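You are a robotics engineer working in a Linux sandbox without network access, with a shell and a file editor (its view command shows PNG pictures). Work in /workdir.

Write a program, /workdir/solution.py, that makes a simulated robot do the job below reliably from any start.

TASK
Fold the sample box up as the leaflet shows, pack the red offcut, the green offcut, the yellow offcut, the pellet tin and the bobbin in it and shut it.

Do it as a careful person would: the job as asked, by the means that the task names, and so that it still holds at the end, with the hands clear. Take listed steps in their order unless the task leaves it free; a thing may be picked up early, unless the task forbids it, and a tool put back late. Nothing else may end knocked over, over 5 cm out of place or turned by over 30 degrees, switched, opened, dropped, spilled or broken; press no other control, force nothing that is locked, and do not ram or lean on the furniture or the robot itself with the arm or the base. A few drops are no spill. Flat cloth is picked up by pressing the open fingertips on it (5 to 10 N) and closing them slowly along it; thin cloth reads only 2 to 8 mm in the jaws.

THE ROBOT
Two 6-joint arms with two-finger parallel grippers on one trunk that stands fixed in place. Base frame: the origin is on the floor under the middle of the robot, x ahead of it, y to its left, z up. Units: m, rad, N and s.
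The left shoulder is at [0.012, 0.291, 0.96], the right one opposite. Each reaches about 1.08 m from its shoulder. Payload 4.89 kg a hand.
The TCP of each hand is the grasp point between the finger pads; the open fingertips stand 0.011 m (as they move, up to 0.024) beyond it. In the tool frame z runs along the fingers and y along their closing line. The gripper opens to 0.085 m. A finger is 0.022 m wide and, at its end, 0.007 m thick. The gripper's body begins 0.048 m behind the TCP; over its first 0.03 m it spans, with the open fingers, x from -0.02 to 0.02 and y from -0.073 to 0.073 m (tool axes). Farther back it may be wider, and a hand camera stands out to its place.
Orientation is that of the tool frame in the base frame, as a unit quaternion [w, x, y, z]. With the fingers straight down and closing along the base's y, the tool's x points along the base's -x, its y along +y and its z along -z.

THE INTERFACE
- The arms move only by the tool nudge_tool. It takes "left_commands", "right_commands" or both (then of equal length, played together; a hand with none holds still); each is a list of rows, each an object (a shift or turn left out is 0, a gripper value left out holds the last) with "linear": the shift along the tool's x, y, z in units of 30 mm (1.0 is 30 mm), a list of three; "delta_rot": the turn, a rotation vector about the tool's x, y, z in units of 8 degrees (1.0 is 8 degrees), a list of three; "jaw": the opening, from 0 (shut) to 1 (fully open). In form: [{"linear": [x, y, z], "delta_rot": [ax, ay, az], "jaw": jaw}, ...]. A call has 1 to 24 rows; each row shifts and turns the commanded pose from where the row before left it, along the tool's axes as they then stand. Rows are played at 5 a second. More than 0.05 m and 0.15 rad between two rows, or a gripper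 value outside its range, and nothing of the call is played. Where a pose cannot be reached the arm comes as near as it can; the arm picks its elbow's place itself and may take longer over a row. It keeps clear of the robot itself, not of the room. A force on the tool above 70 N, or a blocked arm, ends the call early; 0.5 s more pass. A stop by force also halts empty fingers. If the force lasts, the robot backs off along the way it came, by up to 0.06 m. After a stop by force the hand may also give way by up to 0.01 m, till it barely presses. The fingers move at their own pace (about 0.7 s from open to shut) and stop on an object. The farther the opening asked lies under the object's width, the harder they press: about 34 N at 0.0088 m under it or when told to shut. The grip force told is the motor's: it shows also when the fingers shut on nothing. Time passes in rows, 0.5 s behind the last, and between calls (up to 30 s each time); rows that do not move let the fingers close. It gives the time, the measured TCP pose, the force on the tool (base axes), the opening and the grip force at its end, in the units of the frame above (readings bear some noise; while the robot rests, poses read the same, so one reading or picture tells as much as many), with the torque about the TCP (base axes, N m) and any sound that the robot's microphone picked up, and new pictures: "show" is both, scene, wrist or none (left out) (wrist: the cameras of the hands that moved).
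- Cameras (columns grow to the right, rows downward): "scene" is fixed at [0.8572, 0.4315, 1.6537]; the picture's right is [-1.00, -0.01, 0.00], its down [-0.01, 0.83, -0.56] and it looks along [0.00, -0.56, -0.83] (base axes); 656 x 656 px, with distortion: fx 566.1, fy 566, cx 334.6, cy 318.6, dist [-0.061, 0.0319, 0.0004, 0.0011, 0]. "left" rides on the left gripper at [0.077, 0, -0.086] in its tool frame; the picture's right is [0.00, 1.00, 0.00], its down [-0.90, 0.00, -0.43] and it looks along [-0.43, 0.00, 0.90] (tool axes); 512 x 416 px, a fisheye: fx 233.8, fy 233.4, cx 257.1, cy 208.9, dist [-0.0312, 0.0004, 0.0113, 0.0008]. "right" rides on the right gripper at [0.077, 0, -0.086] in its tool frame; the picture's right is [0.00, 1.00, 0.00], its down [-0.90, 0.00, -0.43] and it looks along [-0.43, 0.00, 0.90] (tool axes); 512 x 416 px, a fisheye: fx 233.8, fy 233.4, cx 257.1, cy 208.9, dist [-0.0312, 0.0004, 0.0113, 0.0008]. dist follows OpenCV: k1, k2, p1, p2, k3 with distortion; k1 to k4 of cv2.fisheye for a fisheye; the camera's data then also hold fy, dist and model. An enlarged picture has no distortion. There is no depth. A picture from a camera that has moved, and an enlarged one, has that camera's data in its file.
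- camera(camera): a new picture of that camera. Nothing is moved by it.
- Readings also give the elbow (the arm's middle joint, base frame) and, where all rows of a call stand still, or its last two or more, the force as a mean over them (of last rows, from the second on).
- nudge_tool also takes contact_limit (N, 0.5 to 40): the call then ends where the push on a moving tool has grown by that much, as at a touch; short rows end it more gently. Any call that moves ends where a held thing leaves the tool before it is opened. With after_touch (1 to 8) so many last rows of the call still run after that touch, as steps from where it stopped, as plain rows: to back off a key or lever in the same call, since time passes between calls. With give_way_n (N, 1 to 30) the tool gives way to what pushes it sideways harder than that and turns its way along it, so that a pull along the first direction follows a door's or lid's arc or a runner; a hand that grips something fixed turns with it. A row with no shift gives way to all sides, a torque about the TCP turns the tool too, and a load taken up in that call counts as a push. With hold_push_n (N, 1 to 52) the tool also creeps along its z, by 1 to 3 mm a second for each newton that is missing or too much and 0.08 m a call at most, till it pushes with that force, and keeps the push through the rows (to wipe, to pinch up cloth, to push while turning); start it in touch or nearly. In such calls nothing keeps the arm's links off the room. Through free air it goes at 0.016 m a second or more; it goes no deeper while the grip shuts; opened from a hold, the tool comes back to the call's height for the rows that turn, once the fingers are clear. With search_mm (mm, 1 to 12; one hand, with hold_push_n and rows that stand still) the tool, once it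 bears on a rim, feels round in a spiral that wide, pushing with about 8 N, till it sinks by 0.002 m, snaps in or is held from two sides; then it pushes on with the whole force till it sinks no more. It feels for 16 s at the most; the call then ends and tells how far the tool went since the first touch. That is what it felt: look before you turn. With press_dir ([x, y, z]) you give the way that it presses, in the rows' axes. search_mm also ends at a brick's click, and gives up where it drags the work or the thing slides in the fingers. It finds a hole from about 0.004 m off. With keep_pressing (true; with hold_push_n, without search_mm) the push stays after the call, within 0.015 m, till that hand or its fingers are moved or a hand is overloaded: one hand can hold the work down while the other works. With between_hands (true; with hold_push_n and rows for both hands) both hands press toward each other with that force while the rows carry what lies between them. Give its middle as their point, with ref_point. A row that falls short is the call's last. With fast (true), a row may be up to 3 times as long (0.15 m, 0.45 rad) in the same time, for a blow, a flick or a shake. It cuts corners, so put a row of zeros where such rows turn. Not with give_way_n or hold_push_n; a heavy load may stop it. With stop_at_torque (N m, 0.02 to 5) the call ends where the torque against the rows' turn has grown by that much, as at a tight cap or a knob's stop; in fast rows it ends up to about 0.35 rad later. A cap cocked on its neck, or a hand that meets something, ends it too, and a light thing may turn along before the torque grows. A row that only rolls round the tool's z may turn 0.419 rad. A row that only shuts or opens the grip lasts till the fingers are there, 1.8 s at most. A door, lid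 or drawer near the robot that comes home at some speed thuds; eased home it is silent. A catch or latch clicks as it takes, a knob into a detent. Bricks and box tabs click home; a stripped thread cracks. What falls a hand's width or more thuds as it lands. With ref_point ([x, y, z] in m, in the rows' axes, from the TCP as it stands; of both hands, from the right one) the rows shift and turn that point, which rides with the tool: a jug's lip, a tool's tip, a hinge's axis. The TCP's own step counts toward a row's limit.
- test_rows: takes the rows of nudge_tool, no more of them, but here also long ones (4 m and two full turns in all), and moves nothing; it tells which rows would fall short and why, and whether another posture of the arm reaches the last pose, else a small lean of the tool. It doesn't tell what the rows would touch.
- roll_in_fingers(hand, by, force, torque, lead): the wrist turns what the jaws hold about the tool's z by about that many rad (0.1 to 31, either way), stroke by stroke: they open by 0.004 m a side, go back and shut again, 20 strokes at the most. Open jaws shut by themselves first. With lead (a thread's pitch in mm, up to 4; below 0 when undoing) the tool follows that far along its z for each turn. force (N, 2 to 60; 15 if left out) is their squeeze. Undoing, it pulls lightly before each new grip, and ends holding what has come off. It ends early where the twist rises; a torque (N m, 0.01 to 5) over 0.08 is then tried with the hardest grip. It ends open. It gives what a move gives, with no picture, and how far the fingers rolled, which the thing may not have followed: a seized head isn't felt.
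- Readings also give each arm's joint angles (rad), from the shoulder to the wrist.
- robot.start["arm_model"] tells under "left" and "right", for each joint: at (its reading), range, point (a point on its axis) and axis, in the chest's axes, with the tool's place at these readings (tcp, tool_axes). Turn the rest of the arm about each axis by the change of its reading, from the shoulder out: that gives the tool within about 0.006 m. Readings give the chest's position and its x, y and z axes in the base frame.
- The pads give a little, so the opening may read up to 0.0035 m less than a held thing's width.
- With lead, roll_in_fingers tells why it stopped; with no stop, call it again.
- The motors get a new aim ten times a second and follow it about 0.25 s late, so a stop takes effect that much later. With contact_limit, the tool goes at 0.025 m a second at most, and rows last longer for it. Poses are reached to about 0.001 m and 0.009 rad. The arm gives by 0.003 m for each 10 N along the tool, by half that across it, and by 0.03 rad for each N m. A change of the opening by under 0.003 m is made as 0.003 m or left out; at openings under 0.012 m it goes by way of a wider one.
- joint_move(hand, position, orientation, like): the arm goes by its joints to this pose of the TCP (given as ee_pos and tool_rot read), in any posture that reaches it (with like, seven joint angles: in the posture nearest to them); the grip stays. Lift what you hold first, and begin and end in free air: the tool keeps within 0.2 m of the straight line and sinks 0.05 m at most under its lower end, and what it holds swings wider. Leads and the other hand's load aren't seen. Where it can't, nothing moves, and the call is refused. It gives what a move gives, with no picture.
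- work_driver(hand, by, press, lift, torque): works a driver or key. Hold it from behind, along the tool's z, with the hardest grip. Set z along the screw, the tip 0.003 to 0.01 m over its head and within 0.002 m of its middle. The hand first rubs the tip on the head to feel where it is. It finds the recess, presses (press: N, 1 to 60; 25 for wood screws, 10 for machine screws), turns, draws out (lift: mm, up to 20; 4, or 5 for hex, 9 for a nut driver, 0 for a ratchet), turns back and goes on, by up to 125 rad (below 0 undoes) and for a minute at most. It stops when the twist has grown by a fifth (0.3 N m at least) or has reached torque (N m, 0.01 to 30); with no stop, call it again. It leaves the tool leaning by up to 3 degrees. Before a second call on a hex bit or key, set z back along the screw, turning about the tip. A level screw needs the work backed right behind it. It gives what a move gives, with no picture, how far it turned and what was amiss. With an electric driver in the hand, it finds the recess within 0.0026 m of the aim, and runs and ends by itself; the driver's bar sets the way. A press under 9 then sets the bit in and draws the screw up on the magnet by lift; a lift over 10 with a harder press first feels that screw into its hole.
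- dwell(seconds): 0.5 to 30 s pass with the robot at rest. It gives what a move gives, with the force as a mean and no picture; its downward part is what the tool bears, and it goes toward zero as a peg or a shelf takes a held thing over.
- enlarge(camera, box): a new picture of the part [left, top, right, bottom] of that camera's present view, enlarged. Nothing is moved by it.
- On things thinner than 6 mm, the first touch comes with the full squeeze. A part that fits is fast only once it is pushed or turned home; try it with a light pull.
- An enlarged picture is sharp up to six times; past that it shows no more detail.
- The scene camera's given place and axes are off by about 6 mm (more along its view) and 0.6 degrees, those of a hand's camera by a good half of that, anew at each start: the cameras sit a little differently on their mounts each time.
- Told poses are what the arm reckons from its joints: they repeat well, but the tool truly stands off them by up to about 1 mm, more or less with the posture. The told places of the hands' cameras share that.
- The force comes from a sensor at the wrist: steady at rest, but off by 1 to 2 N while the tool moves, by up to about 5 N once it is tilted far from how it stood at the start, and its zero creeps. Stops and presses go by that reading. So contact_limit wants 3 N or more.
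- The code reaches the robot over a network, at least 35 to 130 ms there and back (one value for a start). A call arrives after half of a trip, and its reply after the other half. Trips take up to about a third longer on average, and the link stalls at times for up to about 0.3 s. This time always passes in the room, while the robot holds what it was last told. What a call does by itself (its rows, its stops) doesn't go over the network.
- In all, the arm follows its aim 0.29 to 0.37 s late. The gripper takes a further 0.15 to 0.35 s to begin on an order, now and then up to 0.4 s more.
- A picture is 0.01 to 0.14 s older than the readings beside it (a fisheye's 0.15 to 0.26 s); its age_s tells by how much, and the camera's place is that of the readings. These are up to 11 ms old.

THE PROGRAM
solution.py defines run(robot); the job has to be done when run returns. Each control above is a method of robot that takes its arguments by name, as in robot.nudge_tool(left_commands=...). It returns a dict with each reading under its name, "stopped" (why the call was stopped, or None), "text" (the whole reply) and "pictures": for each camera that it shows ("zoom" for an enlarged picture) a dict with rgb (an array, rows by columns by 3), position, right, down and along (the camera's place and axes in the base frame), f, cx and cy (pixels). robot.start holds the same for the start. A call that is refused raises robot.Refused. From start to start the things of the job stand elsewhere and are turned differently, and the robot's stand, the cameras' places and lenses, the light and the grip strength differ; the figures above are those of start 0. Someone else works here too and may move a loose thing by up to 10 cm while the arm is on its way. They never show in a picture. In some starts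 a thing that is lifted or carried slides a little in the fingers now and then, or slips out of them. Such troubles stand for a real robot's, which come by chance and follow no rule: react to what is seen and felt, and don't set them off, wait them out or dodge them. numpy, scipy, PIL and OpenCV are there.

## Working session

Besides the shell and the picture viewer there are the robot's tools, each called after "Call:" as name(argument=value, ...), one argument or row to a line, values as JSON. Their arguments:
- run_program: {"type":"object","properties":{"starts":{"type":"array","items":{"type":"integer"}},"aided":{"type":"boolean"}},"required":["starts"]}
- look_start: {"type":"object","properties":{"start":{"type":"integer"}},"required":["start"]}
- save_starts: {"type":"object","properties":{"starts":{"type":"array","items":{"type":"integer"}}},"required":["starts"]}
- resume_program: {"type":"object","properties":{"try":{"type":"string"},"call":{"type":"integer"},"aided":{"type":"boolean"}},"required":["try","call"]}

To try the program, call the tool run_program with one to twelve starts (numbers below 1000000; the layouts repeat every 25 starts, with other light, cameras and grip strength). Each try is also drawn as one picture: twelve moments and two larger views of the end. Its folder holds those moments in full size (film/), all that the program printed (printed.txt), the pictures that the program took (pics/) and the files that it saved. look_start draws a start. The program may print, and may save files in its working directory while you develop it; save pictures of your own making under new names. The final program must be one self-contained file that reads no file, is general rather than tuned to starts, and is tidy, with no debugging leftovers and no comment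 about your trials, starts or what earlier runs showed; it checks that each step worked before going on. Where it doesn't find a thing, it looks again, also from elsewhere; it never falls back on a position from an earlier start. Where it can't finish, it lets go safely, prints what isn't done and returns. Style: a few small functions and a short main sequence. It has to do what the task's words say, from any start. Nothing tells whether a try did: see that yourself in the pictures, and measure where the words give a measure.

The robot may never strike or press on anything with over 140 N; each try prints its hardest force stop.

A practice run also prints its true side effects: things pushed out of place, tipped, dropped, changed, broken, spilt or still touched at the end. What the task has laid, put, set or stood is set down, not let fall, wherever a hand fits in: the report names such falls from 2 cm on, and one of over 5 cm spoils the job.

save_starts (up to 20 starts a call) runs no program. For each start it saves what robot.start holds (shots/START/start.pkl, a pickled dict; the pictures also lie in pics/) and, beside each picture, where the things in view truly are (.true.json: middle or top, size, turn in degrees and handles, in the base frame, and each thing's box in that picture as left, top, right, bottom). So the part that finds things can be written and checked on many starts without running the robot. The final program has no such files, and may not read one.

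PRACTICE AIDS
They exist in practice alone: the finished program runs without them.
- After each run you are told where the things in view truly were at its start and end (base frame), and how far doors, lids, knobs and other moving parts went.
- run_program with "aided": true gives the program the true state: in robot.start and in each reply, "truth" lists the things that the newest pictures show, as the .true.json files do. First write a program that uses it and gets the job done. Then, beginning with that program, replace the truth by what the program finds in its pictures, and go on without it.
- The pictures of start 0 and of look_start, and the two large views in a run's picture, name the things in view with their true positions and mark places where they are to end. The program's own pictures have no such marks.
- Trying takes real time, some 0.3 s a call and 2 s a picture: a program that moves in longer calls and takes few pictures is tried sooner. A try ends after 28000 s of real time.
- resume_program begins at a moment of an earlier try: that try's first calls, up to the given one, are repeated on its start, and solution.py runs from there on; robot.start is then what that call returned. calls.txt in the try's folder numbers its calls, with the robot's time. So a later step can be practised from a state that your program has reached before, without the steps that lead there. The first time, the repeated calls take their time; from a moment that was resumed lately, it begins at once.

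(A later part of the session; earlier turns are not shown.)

```bash
cd /workdir; ls; ls dev runs | head -100; cat dev/lib0.py
```

```text
dev
pics
runs
shots
solution.py
start0
dev:
e1.py
e10.py
e11.py
e12.py
e13.py
e14.py
e15.py
e2.py
e3.py
e4.py
e5.py
e6.py
e7.py
e8.py
e9.py
ik.py
lib0.py
sheet.py

runs:
002_start0
003_start8
004_start6
005_start1
006_start1
007_start1
008_start1
009_start1
010_start1
011_start1
012_start1
013_start1
014_start1
015_start1
016_start1
017_start6
018_start6
019_start6
020_start6
021_start6
022_start6
023_start6
024_start6
025_start6
026_start6
027_start6
028_start6
029_start6
030_start6
031_start6
032_start6
033_start6
034_start6
035_start6
036_start6
037_start6
038_start6
039_start6
040_start6
041_start6
042_start6
043_start6
044_start6
045_start6
046_start6
047_start6
048_start6
049_start6
050_start6
import numpy as np, cv2, pickle, time
from scipy.spatial.transform import Rotation as Rot
np.set_printoptions(suppress=True, precision=4, linewidth=200)
A = lambda *v: np.array(v, float)
def unit(v): v=np.asarray(v,float); return v/np.linalg.norm(v)
def rot(axis, deg): return Rot.from_rotvec(unit(axis)*np.radians(deg)).as_matrix()
def quat2R(q): return Rot.from_quat([q[1],q[2],q[3],q[0]]).as_matrix()
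def frame(z, y):
    z=unit(z); y=np.asarray(y,float); y=unit(y-z*(y@z)); return np.column_stack([np.cross(y,z),y,z])
DOWN=frame((0,0,-1),(0,1,0))
def tip_len(w): return 0.024-0.0568+np.sqrt(0.0571**2-(w/2-0.0059)**2)
TABLE=0.74
class Box:
    def __init__(s,c,yaw): s.c=A(c[0],c[1],TABLE); s.yaw=yaw; s.R=rot((0,0,1),yaw)
    def p(s,x,y,z): return s.c+s.R@A(x,y,z)/1000
    def loc(s,p): return s.R.T@(np.asarray(p)-s.c)*1000
    def tip(s,xyz,R,w=0,off=(0,0)):
        """TCP pose with the fingertip point (off = tool x,y in mm) at xyz (box frame, mm)"""
        Q=s.R@R
        return s.p(*xyz)-Q@A(off[0]/1000,off[1]/1000,tip_len(w)),Q
PIV={'left side':(-91.3,0),'right side':(91.3,0),'front wall':(0,-81.5),'back wall':(0,81.5),'lid':(0,130.5),'lid flap':(0,283.5),'left lid wing':(-86.8,207.2),'right lid wing':(86.8,207.2),'wall top':(0,-130.4),'inner wall':(0,-137.5)}
def true_box(truth):
    T={t['name'].replace('sample box','').strip():t for t in truth}; b=T['']
    a=[(0,0)]; w=[b['centre'][:2]]
    for n,v in PIV.items():
        if n in T and abs(T[n]['pivot'][2]-0.7415)<0.0011: a.append(v); w.append(T[n]['pivot'][:2])
    a=np.array(a)/1000; w=np.array(w); za=(a-a.mean(0))@[1,1j]; zw=(w-w.mean(0))@[1,1j]
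    num=np.sum(zw*np.conj(za))+0.004*np.exp(1j*np.radians(b['yaw'])); yaw=np.angle(num)
    c=w.mean(0)@[1,1j]-(a.mean(0)@[1,1j])*np.exp(1j*yaw)
    return Box((c.real,c.imag),np.degrees(yaw))
def tr(r,tag=''):
    T=r.get('truth') or []
    o=[]
    for t in T:
        n=t['name'].replace('sample box','').strip()
        if n=='': o.append(f"box{t['centre']} y{t['yaw']} t{t['tilt']}")
        elif 'now' in t: o+=[f"{''.join(w[0] for w in n.split()) if ' ' in n else n}={t['now']:.0f}"]*(abs(t['now'])>1.5)
    print('  ',tag,' '.join(sorted(o)))
class Rig:
    def __init__(s, robot):
        s.r=robot; s.last=robot.start; s.cmd={}; s.jaw={}
        for h in ('left','right'): s.sync(h); s.jaw[h]=min(1,s.last[h+'_grip_width']/0.085)
    def pose(s,h): return np.array(s.last[h+'_ee_pos']), quat2R(s.last[h+'_tool_rot'])
    def force(s,h): return np.array(s.last[h+'_ft_force'])
    def sync(s,h): s.cmd[h]=s.pose(h)
    def rows(s,h,way,step,turn):
        p,R=s.cmd[h]; out=[]
        for w in way:
            q,Q=np.asarray(w[0],float),w[1]; jaw=w[2] if len(w)>2 else None
            rv=Rot.from_matrix(R.T@Q).as_rotvec()
            n=max(1,int(np.ceil(np.linalg.norm(q-p)/step-1e-6)),int(np.ceil(np.linalg.norm(rv)/turn-1e-6)))
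            d=(q-p)/n; dR=Rot.from_rotvec(rv/n).as_matrix()
            for i in range(n):
                row={'linear':(R.T@d/0.03).tolist(),'delta_rot':(np.degrees(rv/n)/8).tolist()}
                if jaw is not None: row['jaw']=float(jaw); s.jaw[h]=jaw
                p=p+d; R=R@dR; out.append((row,p,R))
        return out
    def go(s,left=None,right=None,step=0.04,turn=0.14,**kw):
        plan={h:s.rows(h,w,step,turn) for h,w in (('left',left),('right',right)) if w}
        n=max(map(len,plan.values()))
        for h,v in plan.items(): v+= [({},v[-1][1],v[-1][2])]*(n-len(v))
        for i in range(0,n,24):
            s.last=s.r.nudge_tool(**{h+'_commands':[x[0] for x in v[i:i+24]] for h,v in plan.items()},**kw)
            if s.last['stopped']:
                print('STOP',s.last['stopped'][:200])
                for h in plan: s.sync(h)
                return False
            for h,v in plan.items():
                s.cmd[h]=v[i:i+24][-1][1:]
                e=s.err(h)
                if np.linalg.norm(e[0])>9 or e[1]>3: print('OFF',h,e,s.last['text'][:0])
            for l in s.last['text'].splitlines():
                if any(k in l for k in ('sound','click','heard','short','thud','microph')): print('>>',l[:200])
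        return True
    def err(s,h):
        p,R=s.pose(h); q,Q=s.cmd[h]
        return np.round((p-q)*1000,1), round(float(np.degrees(np.linalg.norm(Rot.from_matrix(R.T@Q).as_rotvec()))),2)
    def st(s,tag=''):
        print(tag,'t=%.1f'%s.last['time'],*[f"{h[0]}:e{s.err(h)[0]} F{np.round(s.force(h),1)}" for h in ('left','right')])
    def zoom(s,cam,pt,half):
        c=s.r.start['pictures']['scene'] if 'scene' in s.r.start.get('pictures',{}) else None
        if c is None: c=s.r.camera(camera='scene')['pictures']['scene']; s.r.start.setdefault('pictures',{})['scene']=c
        q=np.asarray(pt)-c['position']; z=q@c['along']; u=c['cx']+c['f']*(q@c['right'])/z; v=c['cy']+c['f']*(q@c['down'])/z; r=half*c['f']/z
        return s.r.enlarge(camera='scene',box=[int(max(0,u-r)),int(max(0,v-r)),int(min(655,u+r)),int(min(655,v+r))])

def tilt(axis,deg,R): return rot(axis,deg)@R
def tipat(g,h,B,w=0,off=(0,0)):
    p,R=g.pose(h); return B.loc(p+R@A(off[0]/1000,off[1]/1000,tip_len(w)))
def look(g,h,tag=''):
    r=g.r.camera(camera=h); tr(r,tag)
    return true_box(r['truth'])
def hold(g,h,B,xy,R,force,z0=8,w=0,via=()):
    g.go(**{h:[*via,(*B.tip((*xy,70),R,w),w/0.085),B.tip((*xy,z0),R,w)]})
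    press(g,h,force)
def press(g,h,force):
    g.go(**{h:[g.cmd[h]]*3},hold_push_n=force,keep_pressing=True,press_dir=(g.cmd[h][1].T@A(0,0,-1)).tolist()); g.sync(h)
def lift_off(g,h,dz=0.08):
    g.sync(h); p,R=g.cmd[h]; g.go(**{h:[(p+A(0,0,dz),R)]}); g.sync(h)
class Crease:
    """hinge through point o (box frame, mm), panel lies along u; the hand's camera looks from side cam"""
    def __init__(s,B,o,u,cam,lean=4,w=0.085):
        s.B=B; s.o=A(*o,1.5); s.u=A(*u,0); s.w=w; s.lean=lean
        s.y=np.cross(A(0,0,-1),A(*cam,0)); s.sg=np.sign(s.y@s.u); s.off=(0,s.sg*w*500)
    def at(s,d,z,lean=None,w=None,inner=False):
        lean=np.radians(s.lean if lean is None else lean); w=s.w if w is None else w
        R=frame(-s.u*np.sin(lean)-A(0,0,1)*np.cos(lean),s.y)
        return (*s.B.tip(s.o+s.u*d+A(0,0,z-1.5),R,w,(0,s.sg*w*500*(-1 if inner else 1))),w/0.085)
    def arc(s,r,a,dz=0,**k): return s.at(r*np.cos(np.radians(a)),1.5+r*np.sin(np.radians(a))+dz,**k)
    def where(s,g,h): q=tipat(g,h,s.B,s.w,s.off); return np.round(A((q-s.o)@s.u,q[2]),1)
def pry(g,h,C,L,top=50,d0=0):
    at=lambda r,a: C.at(d0+r*np.cos(np.radians(a)),1.5+r*np.sin(np.radians(a)))
    g.go(**{h:[C.at(d0+L+8,70),C.at(d0+L+8,7)]}); f0=g.force(h)
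    g.go(**{h:[C.at(d0+L+8,-2.5),C.at(d0+L+1,-2.5),C.at(d0+L-7,-2.5)]+[at(L-7,a) for a in range(0,top+1,5)]},step=0.005)
    print('pry',np.round(C.B.R.T@(g.force(h)-f0),1),C.where(g,h))
    g.go(**{h:[at(L,top-8),at(L+6,top-20),C.at(d0+L+6,3)]},step=0.01)
def side(g,h,C):
    pry(g,h,C,49.2)
    g.go(**{h:[C.at(45,4),C.at(41,9),C.at(34,14),C.at(19,22),C.at(4,29),C.at(-10,33),C.arc(37,115)]},step=0.012)
    g.go(**{h:[C.arc(37,a) for a in range(118,166,3)]},contact_limit=5); d,z=C.where(g,h); print('limit',d,z)
    g.go(**{h:[C.at(d-3,z-3)]*22}); g.st('over'); ang(g,(h,),'held')
    g.go(**{h:[C.at(-5,33),C.at(22,33),C.at(22,75)]},step=0.012)
def ear(g,h,B,sx,sy,z=20,end=-6):
    R=frame((0,0,-1),np.cross(A(0,0,-1),A(0,sy,0)))
    P=lambda a,b,zz=z: B.tip((sx*(93-a),sy*(78+b),zz),R)
    g.go(**{h:[(*P(-34,38,75),0),P(-34,38)]})
    g.go(**{h:[P(-10,38),P(10,40),P(26,34),P(36,20),P(38,end)]+[P(38,end)]*2},step=0.015); ang(g,(h,),'bent')
    g.go(**{h:[P(38,12),P(38,20,75)]},step=0.015)
def front_up(g,h,B):
    C=Crease(B,(0,-81.5),(0,-1),(-1,0))
    g.go(**{h:[C.at(90,110)]})
    pry(g,h,C,55,d0=48.5)
    D=lambda r,a,lean: C.at(48.5+r*np.cos(np.radians(a)),r*np.sin(np.radians(a)),lean)
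    g.go(**{h:[D(51,3,4)]+[D(48-a/8,a,4+a/6) for a in range(8,65,8)]+[C.at(54,30,18),C.at(58,18,32),C.at(56,6,40)]},step=0.008); ang(g,(h,),'hook')
    g.go(**{h:[C.at(50,6,40)]+[C.arc(49,a,lean=40) for a in range(10,51,8)]},step=0.006); ang(g,(h,),'50')
    g.go(**{h:[C.arc(47,60,lean=40),C.arc(43,70,lean=40),C.arc(38,80,lean=40),C.at(1,30,40)]+[C.at(1,30,40)]*15},step=0.006); ang(g,(h,),'90')
    g.go(**{h:[C.at(30,30,30),C.at(70,45,10),C.at(75,110,0)]},step=0.015)
def ang(g,cams=('right',),tag=''):
    T={}
    for c in cams:
        for t in g.r.camera(camera=c)['truth']: T[t['name']]=t
    tr({'truth':list(T.values())},tag)
def two_tips(B,PA,PB,lean=0):
    """outer tip edges of the two fingers at PA (X<0) and PB (X>0), box frame mm; camera on the lid side"""
    PA,PB=A(*PA),A(*PB); w=min(85,np.linalg.norm(PB-PA)-13)/1000
    R=frame(np.cross(unit(PB-PA),A(0,-1,0)),PB-PA); R=rot(R[:,1],-lean)@R
    return (*B.tip((PA+PB)/2,R,w),w/0.085)
def ear_pt(sx,s,Y=87,dz=0,a=50,h=40.5):
    s=np.radians(s); return (sx*(91.3+h*np.cos(s)-a*np.sin(s)),Y,1.5+h*np.sin(s)+a*np.cos(s)+dz)
def clamp_ears(g,B,force=9,s0=73):
    far=A(*ear_pt(1,s0,dz=9))-A(*ear_pt(-1,91))
    one=lambda s,dz=0: two_tips(B,ear_pt(-1,s,dz=dz),A(*ear_pt(-1,s,dz=dz))+far)
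    g.go(left=[one(s0,60),one(s0,8)]); f0=g.force('left')
    def rep(t): print(t,np.round(B.R.T@(g.force('left')-f0),1),g.last['left_grip_width']); ang(g,('left',))
    g.go(left=[one(s0,-3)],step=0.004); rep('A0'); g.go(left=[one(s,-3) for s in range(s0,92,3)],step=0.005); rep('A')
    g.go(left=[two_tips(B,ear_pt(-1,91,dz=-3),ear_pt(1,s0,dz=dz)) for dz in (3,0,-3)]+[two_tips(B,ear_pt(-1,91,dz=-3),ear_pt(1,s,dz=-3)) for s in range(s0,92,2)],step=0.005); rep('B')
    press(g,'left',force); rep('pressed')
def wzoom(g,h,pt,half_deg=14):
    c=g.r.camera(camera=h); tr(c,'z'); c=c['pictures'][h]
    q=np.asarray(pt)-c['position']; x,y,z=q@c['right'],q@c['down'],q@c['along']; th=np.arctan2(np.hypot(x,y),z); k=c['f']*th/np.hypot(x,y)
    u,v=c['cx']+k*x,c['cy']+k*y; r=c['f']*np.radians(half_deg)
    return g.r.enlarge(camera=h,box=[int(max(0,u-r)),int(max(0,v-r)),int(min(511,u+r)),int(min(415,v+r))])
def flatten(g,h,B,o,u,cam,L,hold_rows=15):
    C=Crease(B,o,u,cam); g.go(**{h:[C.at(L+8,110)]})
    pry(g,h,C,L); ang(g,(h,),'pried')
    K=Crease(B,o,u,cam,lean=0,w=0)
    g.go(**{h:[C.at(L+14,40),C.at(L+14,60)]})
    g.go(**{h:[K.at(L+18,60)]*4+[K.at(L+18,3)]}); f0=g.force(h)
    g.go(**{h:[K.at(*p) for p in [(51,6),(46,11),(36,17),(24,22),(12,27),(0,28),(-12,23),(-20,16)]]},step=0.01); print(np.round(B.R.T@(g.force(h)-f0),1),K.where(g,h)); ang(g,(h,),'mid')
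    g.go(**{h:[K.at(-24,8),K.at(-25,0)]+[K.at(-25,0)]*hold_rows},step=0.005); print(np.round(B.R.T@(g.force(h)-f0),1),K.where(g,h)); ang(g,(h,),'flat')
    g.go(**{h:[K.at(-20,16),K.at(-8,28),K.at(10,32),K.at(30,32),K.at(30,80)]},step=0.012); ang(g,(h,),'rest')
def lid_pose(B,bw,lid):
    """rotation and origin of the lid (box frame), lid coordinates: y from the lid hinge, z out of its inner face"""
    return rot((1,0,0),bw+lid), A(0,81.5,1.5)+rot((1,0,0),bw)@A(0,49,0)
def wing_grip(B,bw,lid,up=0,w=0,pre=45):
    Q,o=lid_pose(B,bw,lid); R=rot((0,1,0),6)@tilt((1,0,0),-pre,frame((0,0,-1),(1,0,0)))
    p=A(-86.8+3.5,95,17)-R[:,2]*up
    return (*B.tip(o+Q@p,Q@R,0.003),w/85)
def ear_pose(B,sx,sy,xi,y,w,z=33):
    """inner pad at |X|=xi, middle of the finger at |Y|=y"""
    R=frame((0,0,-1),np.cross(A(0,0,-1),A(0,sy,0)))
    return (*B.tip((sx*(xi+w/2),sy*y,z),R,w/1000),w/85)
def lid_push(B,a,fwd=0,dz=0,r=135):
    bw,lid=min(a,90),max(a-90,0); Q,o=lid_pose(B,bw,lid); R=frame((0,0,-1),(1,0,0))
    c=o+Q@A(0,r,-1.5); e=o+Q@A(0,154.5,-1.5)
    y=max(c[1],e[1]) ; z=min(c[2],e[2]-15) if a<90 else c[2]
    return (*B.tip((0,y+11-fwd,z+dz),R),0)
```

```bash
cd /workdir; cat dev/ik.py; for f in e5 e10 e11 e12 e13 e14 e15; do echo "#### $f"; cat dev/$f.py; done
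```

```text
class Arm:
    J=[0,1,3,4,5,6]
    def __init__(s,start,h):
        m=start['arm_model'][h]; Rc=np.array(start['chest axes']).T; pc=np.array(start['chest position'])
        s.q0=np.array(m['at'])[s.J]; s.rng=np.array(m['range'])[s.J]
        s.pt=np.array(m['point'])[s.J]@Rc.T+pc; s.ax=np.array(m['axis'])[s.J]@Rc.T
        s.p0=np.array(start[h+'_ee_pos']); s.R0=quat2R(start[h+'_tool_rot'])
    def fk(s,q):
        R=np.eye(3); t=np.zeros(3); P=[]; W=[]
        for d,p,a in zip(q-s.q0,s.pt,s.ax):
            P.append(R@p+t); W.append(R@a); Q=cv2.Rodrigues(a*d)[0]; t=t+R@(p-Q@p); R=R@Q
        return R@s.p0+t,R@s.R0,np.array(P),np.array(W)
    def ik(s,p,R,q=None):
        q=(s.q0 if q is None else q).copy()
        for i in range(60):
            x,Q,P,W=s.fk(q); e=np.r_[p-x,0.3*cv2.Rodrigues(R@Q.T)[0].ravel()]
            if np.linalg.norm(e)<3e-4: return q
            J=np.vstack([np.cross(W,x-P).T,0.3*W.T]); d=J.T@np.linalg.solve(J@J.T+2e-4*np.eye(6),e)
            q=np.clip(q+d*min(1,0.4/abs(d).max()),s.rng[:,0],s.rng[:,1])
        return None
#### e5
def run(robot):
    g=Rig(robot); B=true_box(robot.start['truth'])
    hold(g,'left',B,(0,38),tilt((1,0,0),-35,DOWN),40)
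    for sx in (-1,1):
        C=Crease(B,(sx*91.3,-25),(sx,0),(0,-1)); g.go(right=[C.at(60,120)])
        side(g,'right',C); B=look(g,'right','side')
    for sx in (1,-1):
        ear(g,'right',B,sx,-1); B=look(g,'right','ear')
    lift_off(g,'left',0.1); g.go(left=[B.tip((0,150,150),DOWN)])
    hold(g,'right',B,(0,-38),tilt((1,0,0),35,DOWN),20)
    for sx in (1,-1):
        ear(g,'left',B,sx,1); B=look(g,'left','ear')
    lift_off(g,'right',0.1); g.go(right=[B.tip((0,-150,150),DOWN)])
    hold(g,'left',B,(0,55),tilt((1,0,0),-35,DOWN),40); B=look(g,'right','end')
#### e10
def run(robot):
    g=Rig(robot); g.jaw['left']=0; h='right'
    B=look(g,h)
    lift_off(g,'left',0.1)
    clamp_ears(g,B); g.zoom('scene',B.p(0,20,30),0.2)
#### e11
def run(robot):
    g=Rig(robot); h='right'
    B=look(g,h)
    C=Crease(B,(0,-81.5),(0,-1),(-1,0))
    def U(d,z,lean,w=None,do=2.5):
        if w is None: w=(do-d)/np.cos(np.radians(lean))
        return C.at(d,z,lean,w=min(w,85)/1000,inner=True)
    f0=A(0,0,0)
    def rep(t): print(t,np.round(C.B.R.T@(g.force(h)-f0),1),g.err(h)[0],g.last[h+'_grip_width'],g.last[h+'_grip_force']); ang(g)
    for seg in ([(-35,29,17),(-33,21,11)],[(-29,13,5),(-27,7,0),(-27,4,-2)],[(-22,4,-1.5),(-18,4,-1)],[(-14,4,-0.5),(-11,4,0)]):
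        ok=g.go(right=[U(*p) for p in seg],step=0.005)
        if not ok: g.go(right=[U(*seg[-1])],step=0.005)
        rep(seg[-1])
        if np.linalg.norm(g.force(h)-f0)>25: return
    g.go(right=[U(-6,4,0,6)]*4); rep('pinch'); print(g.last.keys())
    g.go(right=[U(-10,4,0,13)]*4); rep('loose')
    g.go(right=[U(-16,4,0,25)]*4); rep('open'); g.zoom('scene',B.p(0,-60,30),0.17)
#### e12
def run(robot):
    g=Rig(robot); h='right'
    B=look(g,h)
    R0=frame((0,0,-1),np.cross(A(0,0,-1),A(-1,0,0)))
    f0=A(0,0,0)
    def M(z,w,d=-3.5,ww=0.01): return (*B.tip((0,-81.5-d,z),R0,ww),w/85)
    def rep(t): print(t,np.round(C.R.T@(g.force(h)-f0),1),g.err(h)[0],g.last[h+'_grip_width'],g.last[h+'_grip_force'],[ (t['now']) for t in g.r.camera(camera=h)['truth'] if any(k in t['name'] for k in ('wall top','inner wall','front wall'))])
    C=B
    lift_off(g,'left',0.1); rep('left off')
    g.go(right=[M(5,18)]*4); rep('open')
    g.go(right=[M(62,18)],step=0.012); rep('up')
    g.go(right=[M(62,0,-5.5,0)]*4+[M(56,0,-5.5,0)])
    for z in (52,48,44,40,36):
        g.go(right=[M(z,0,-5.5,0)]*2,step=0.003); rep(z)
    g.go(right=[M(80,0,-5.5,0)]); rep('rest')
#### e13
def run(robot):
    g=Rig(robot); h='left'
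    B=look(g,h)
    Rl=frame((0,0,-1),np.cross(A(0,0,-1),A(0,1,0)))
    g.go(left=[(*B.tip((-120,280,130),Rl,0.085),1)])
    hold(g,'right',B,(0,175),tilt((1,0,0),35,DOWN),40,via=[B.tip((0,0,130),DOWN),B.tip((0,150,110),tilt((1,0,0),35,DOWN))])
    B=look(g,h,'held')
    flatten(g,h,B,(-86.8,240),(-1,0),(0,1),41.7); B=look(g,h)
    flatten(g,h,B,(86.8,240),(1,0),(0,1),41.7); B=look(g,h)
    flatten(g,h,B,(0,283.5),(0,1),(-1,0),40.5); B=look(g,h); g.zoom('scene',B.p(0,150,30),0.25)
#### e14
def run(robot):
    g=Rig(robot); h='left'; g.jaw['right']=0
    B=look(g,h)
    lift_off(g,'right',0.1); RH=tilt((1,0,0),25,frame((0,0,-1),(-1,0,0)))
    g.go(right=[B.tip((0,-20,130),RH)])
    hold(g,'right',B,(0,-25),RH,20)
    def rep(t): print(t,np.round(B.R.T@(g.force(h)-f0),1),g.last['left_grip_width'],np.round(g.last['left_wrist_torque'],2)); ang(g,(h,'right'))
    for sx in (1,-1):
        E=lambda *a,**k: ear_pose(B,sx,1,*a,**k)
        g.go(left=[E(52,108,55,z=85),E(52,108,55)]); f0=g.force(h)
        g.go(left=[E(52,70,55),E(56,55,45),E(65,45,30),E(76,42,18),E(86,42,7)]+[E(89,42,0)]*10,step=0.008); rep('ear')
        g.go(left=[E(55,42,50)]*3+[E(55,42,50,z=85)],step=0.02); rep('rest')
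    g.go(left=[wing_grip(B,0,0,90,30),wing_grip(B,0,0,45,30)]); g.go(left=[wing_grip(B,0,0,0,30)],step=0.015); f0=g.force(h)
    g.go(left=[wing_grip(B,0,0,0,0)]*4); rep('grip')
    g.go(left=[wing_grip(B,a,0) for a in range(5,46,5)]); rep(45)
    g.go(left=[wing_grip(B,a,0) for a in range(50,91,5)]+[wing_grip(B,90,0)]*10); rep(90); g.zoom('scene',B.p(0,50,60),0.25)
    g.go(left=[wing_grip(B,a,0) for a in range(85,49,-5)]); rep(50)
    g.go(left=[wing_grip(B,50,0,0,30)]*4+[wing_grip(B,50,0,60,30)],step=0.02); rep('rest')
#### e15
def run(robot):
    g=Rig(robot); h='left'; g.jaw['right']=0
    B=look(g,'right'); f0=A(0,0,0)
    def rep(t):
        print(t,np.round(B.R.T@(g.force(h)-f0),1),g.err(h)[0]); ang(g,(h,'right'))
        if np.linalg.norm(g.force(h))>35: raise SystemExit
    g.sync('right'); p,R=g.cmd['right']; g.go(right=[(p+A(0,0,0.03),R),(p+A(0,-0.02,0.095),R)],step=0.02); g.sync('right'); RH=B.R.T@R
    g.go(right=[B.tip((0,-130,85),RH),B.tip((0,-110,15),RH)]); g.go(right=[B.tip((0,-96,15),RH)]); rep('R')
    for seg in ((114,141),(144,161),(163,171),(173,178),(179,182)):
        g.go(left=[lid_push(B,a,fwd=4) for a in range(*seg,2)],step=0.02); rep(seg)
    for dz in (-5,-10): g.go(left=[lid_push(B,180,fwd=4,dz=dz)]*3,step=0.003); rep(dz)
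    g.go(left=[lid_push(B,180,fwd=4,dz=60)],step=0.008); rep('rest'); g.zoom('scene',B.p(0,0,30),0.2)
```

```bash
cd /workdir; ls pics shots/6 shots/6/pics runs/048_start6 runs/048_start6/pics runs/048_start6/film; tail -30 runs/048_start6/printed.txt; tail -20 runs/050_start6/printed.txt; cat dev/sheet.py
```

```text
pics:
blank.png
blank_raw.png
grid0.png
grid1.png
grip.png
leaf.png
sheet.png
tops.png

runs/048_start6:
calls.txt
film
film.png
pics
printed.txt
solution.py

runs/048_start6/film:
00_284s.png
01_284s.png
02_301s.png
03_301s.png
04_301s.png
05_317s.png
06_317s.png
07_325s.png
08_325s.png
09_325s.png
10_331s.png
11_331s.png

runs/048_start6/pics:
219_left.json
219_left.png
220_left.json
220_left.png
227_left.json
227_left.png
228_right.json
228_right.png
231_left.json
231_left.png
232_right.json
232_right.png
235_left.json
235_left.png
236_right.json
236_right.png
238_left.json
238_left.png
239_right.json
239_right.png
243_left.json
243_left.png
244_right.json
244_right.png
247_left.json
247_left.png
248_right.json
248_right.png
250_left.json
250_left.png
251_right.json
251_right.png
252_scene.json
252_scene.png
253_zoom.json
253_zoom.png
255_left.json
255_left.png
256_right.json
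256_right.png
258_left.json
258_left.png
259_right.json
259_right.png

shots/6:
pics
start.pkl

shots/6/pics:
000_left.json
000_left.png
000_left.true.json
000_right.json
000_right.png
000_right.true.json
000_scene.json
000_scene.png
000_scene.true.json
    box[0.728, -0.066, 0.742] y4.0 t0 lbe=76 lf=99 llw=98 ls=90 rbe=76 rlw=98 rs=90
OFF right (array([ -2.1,   1.8, -20.3]), 1.31) 
ear [1.4 4.6 0.7] 0.0092 [-0.08 -0.15 -0.39]
    box[0.729, -0.067, 0.741] y3.0 t0 fw=90 iw=84 lbe=76 ls=90 rbe=172 rfe=90 rs=91 wt=95
rest [ 1.  -0.3 -1. ] 0.0504 [0.06 0.07 0.  ]
    box[0.729, -0.067, 0.741] y3.0 t0 fw=90 iw=85 lbe=76 ls=90 rbe=97 rfe=90 rs=91 wt=95
ear [5.8 2.  0.4] 0.0092 [ 0.11 -0.15  0.25]
    box[0.729, -0.067, 0.741] y4.0 t0 fw=90 iw=85 lbe=172 lfe=90 ls=90 rbe=97 rs=91 wt=94
rest [ 0.6 -1.   0.1] 0.0497 [0.04 0.03 0.02]
    box[0.73, -0.068, 0.741] y4.0 t0 fw=90 iw=85 lbe=97 lfe=90 ls=91 rbe=97 rs=91 wt=94
grip [ 1.4 -0.6 -0.5] 0.0032 [-0.06  0.12 -0.11]
    box[0.73, -0.067, 0.741] y4.0 t0 fw=90 iw=85 lbe=97 lf=99 llw=96 ls=91 rbe=97 rs=91 wt=94
45 [-2.3  2.3 -3. ] 0.0029 [ 0.31  0.01 -0.02]
    box[0.73, -0.066, 0.741] y4.0 t0 fw=90 iw=85 lbe=97 lf=99 lid=4 llw=96 ls=91 rbe=97 rs=91 wt=94
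90 [-2.5  2.   2.5] 0.0029 [ 0.12 -0.1  -0.16]
    box[0.73, -0.066, 0.741] y4.0 t0 bw=86 fw=90 iw=85 lbe=97 lf=99 lid=4 llw=96 ls=91 rs=91 wt=94
50 [-2.5 -0.3  0. ] 0.0032 [-0.01 -0.03  0.07]
    box[0.73, -0.066, 0.741] y4.0 t0 bw=47 fw=90 iw=85 lf=99 lid=3 llw=96 ls=91 rs=91 wt=94
rest [-2.  -0.7 -1.9] 0.03 [ 0.05 -0.02  0.  ]
    box[0.73, -0.066, 0.741] y4.0 t0 fw=90 iw=85 lbe=97 lf=99 llw=96 ls=91 rbe=97 rs=91 wt=94
    box[0.73, -0.066, 0.741] y4.0 t0 bw=91 fw=90 iw=85 lf=99 lid=20 llw=96 ls=91 rs=91 wt=94
OFF right (array([-0.9,  0.6, -9.3]), 0.47) 
R [-0.4  0.5  0. ] [ 0.8 -0.1 -0.1]
    box[0.74, -0.205, 0.741] y4.0 t0 bw=58 iw=85 lbe=97 lf=98 lid=8 ls=91 rbe=97 rs=91 wt=94
(114, 141) [-0.3  3.8  8.1] [1.  0.1 3.9]
    box[0.744, -0.252, 0.741] y4.0 t0 bw=41 lbe=97 lf=98 lid=33 llw=96 ls=91 rbe=97 rlw=98 rs=91
OFF left (array([ 0.7,  0.3, 11.7]), 0.72) 
(144, 161) [-3.4  6.5 20.7] [ 0.7  0.3 11.7]
    box[0.746, -0.274, 0.785] y4.0 t32 bw=32 lbe=96 lf=98 lid=75 llw=96 ls=91 rbe=97 rlw=98 rs=91
OFF left (array([ 1. ,  0.7, 32.6]), 2.37) 
(163, 171) [-12.5  15.3  58.2] [ 1.   0.7 32.6]
    box[0.746, -0.274, 0.785] y4.0 t33 bw=32 lbe=96 lf=98 lid=77 llw=96 ls=91 rbe=97 rlw=98 rs=91
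import sys,glob,cv2,numpy as np
# usage: sheet.py run cols size [pattern/indices...]
d=sorted(glob.glob(f'/workdir/runs/{int(sys.argv[1]):03d}_*'))[0]; cols=int(sys.argv[2]); S=int(sys.argv[3])
fs=[f for f in sorted(glob.glob(d+'/pics/*.png')) if not f.split('/')[-1].startswith('000')]
if len(sys.argv)>4:
    sel=[]
    for a in sys.argv[4:]:
        if a[0].isdigit() and ':' in a or a.startswith(':') or a.startswith('-'):
            lo,hi=(a.split(':')+[''])[:2]; sel+=fs[int(lo) if lo else None:int(hi) if hi else None]
        else: sel+=[f for f in fs if a in f.split('/')[-1]]
    fs=sel
ims=[]
for f in fs:
    im=cv2.imread(f); k=S/max(im.shape[:2]); im=cv2.resize(im,None,fx=k,fy=k,interpolation=cv2.INTER_AREA)[:S,:S]
    g=np.clip((im/255.)**0.8*255*1.1,0,255).astype(np.uint8)
    im=cv2.copyMakeBorder(g,0,S-im.shape[0],0,S-im.shape[1],0); cv2.putText(im,f.split('/')[-1][:-4],(3,14),0,0.5,(0,255,255),1); ims.append(im)
while len(ims)%cols: ims.append(np.zeros((S,S,3),np.uint8))
cv2.imwrite('/workdir/pics/sheet.png',np.vstack([np.hstack(ims[i:i+cols]) for i in range(0,len(ims),cols)]))
print(len(fs),'pictures')
```

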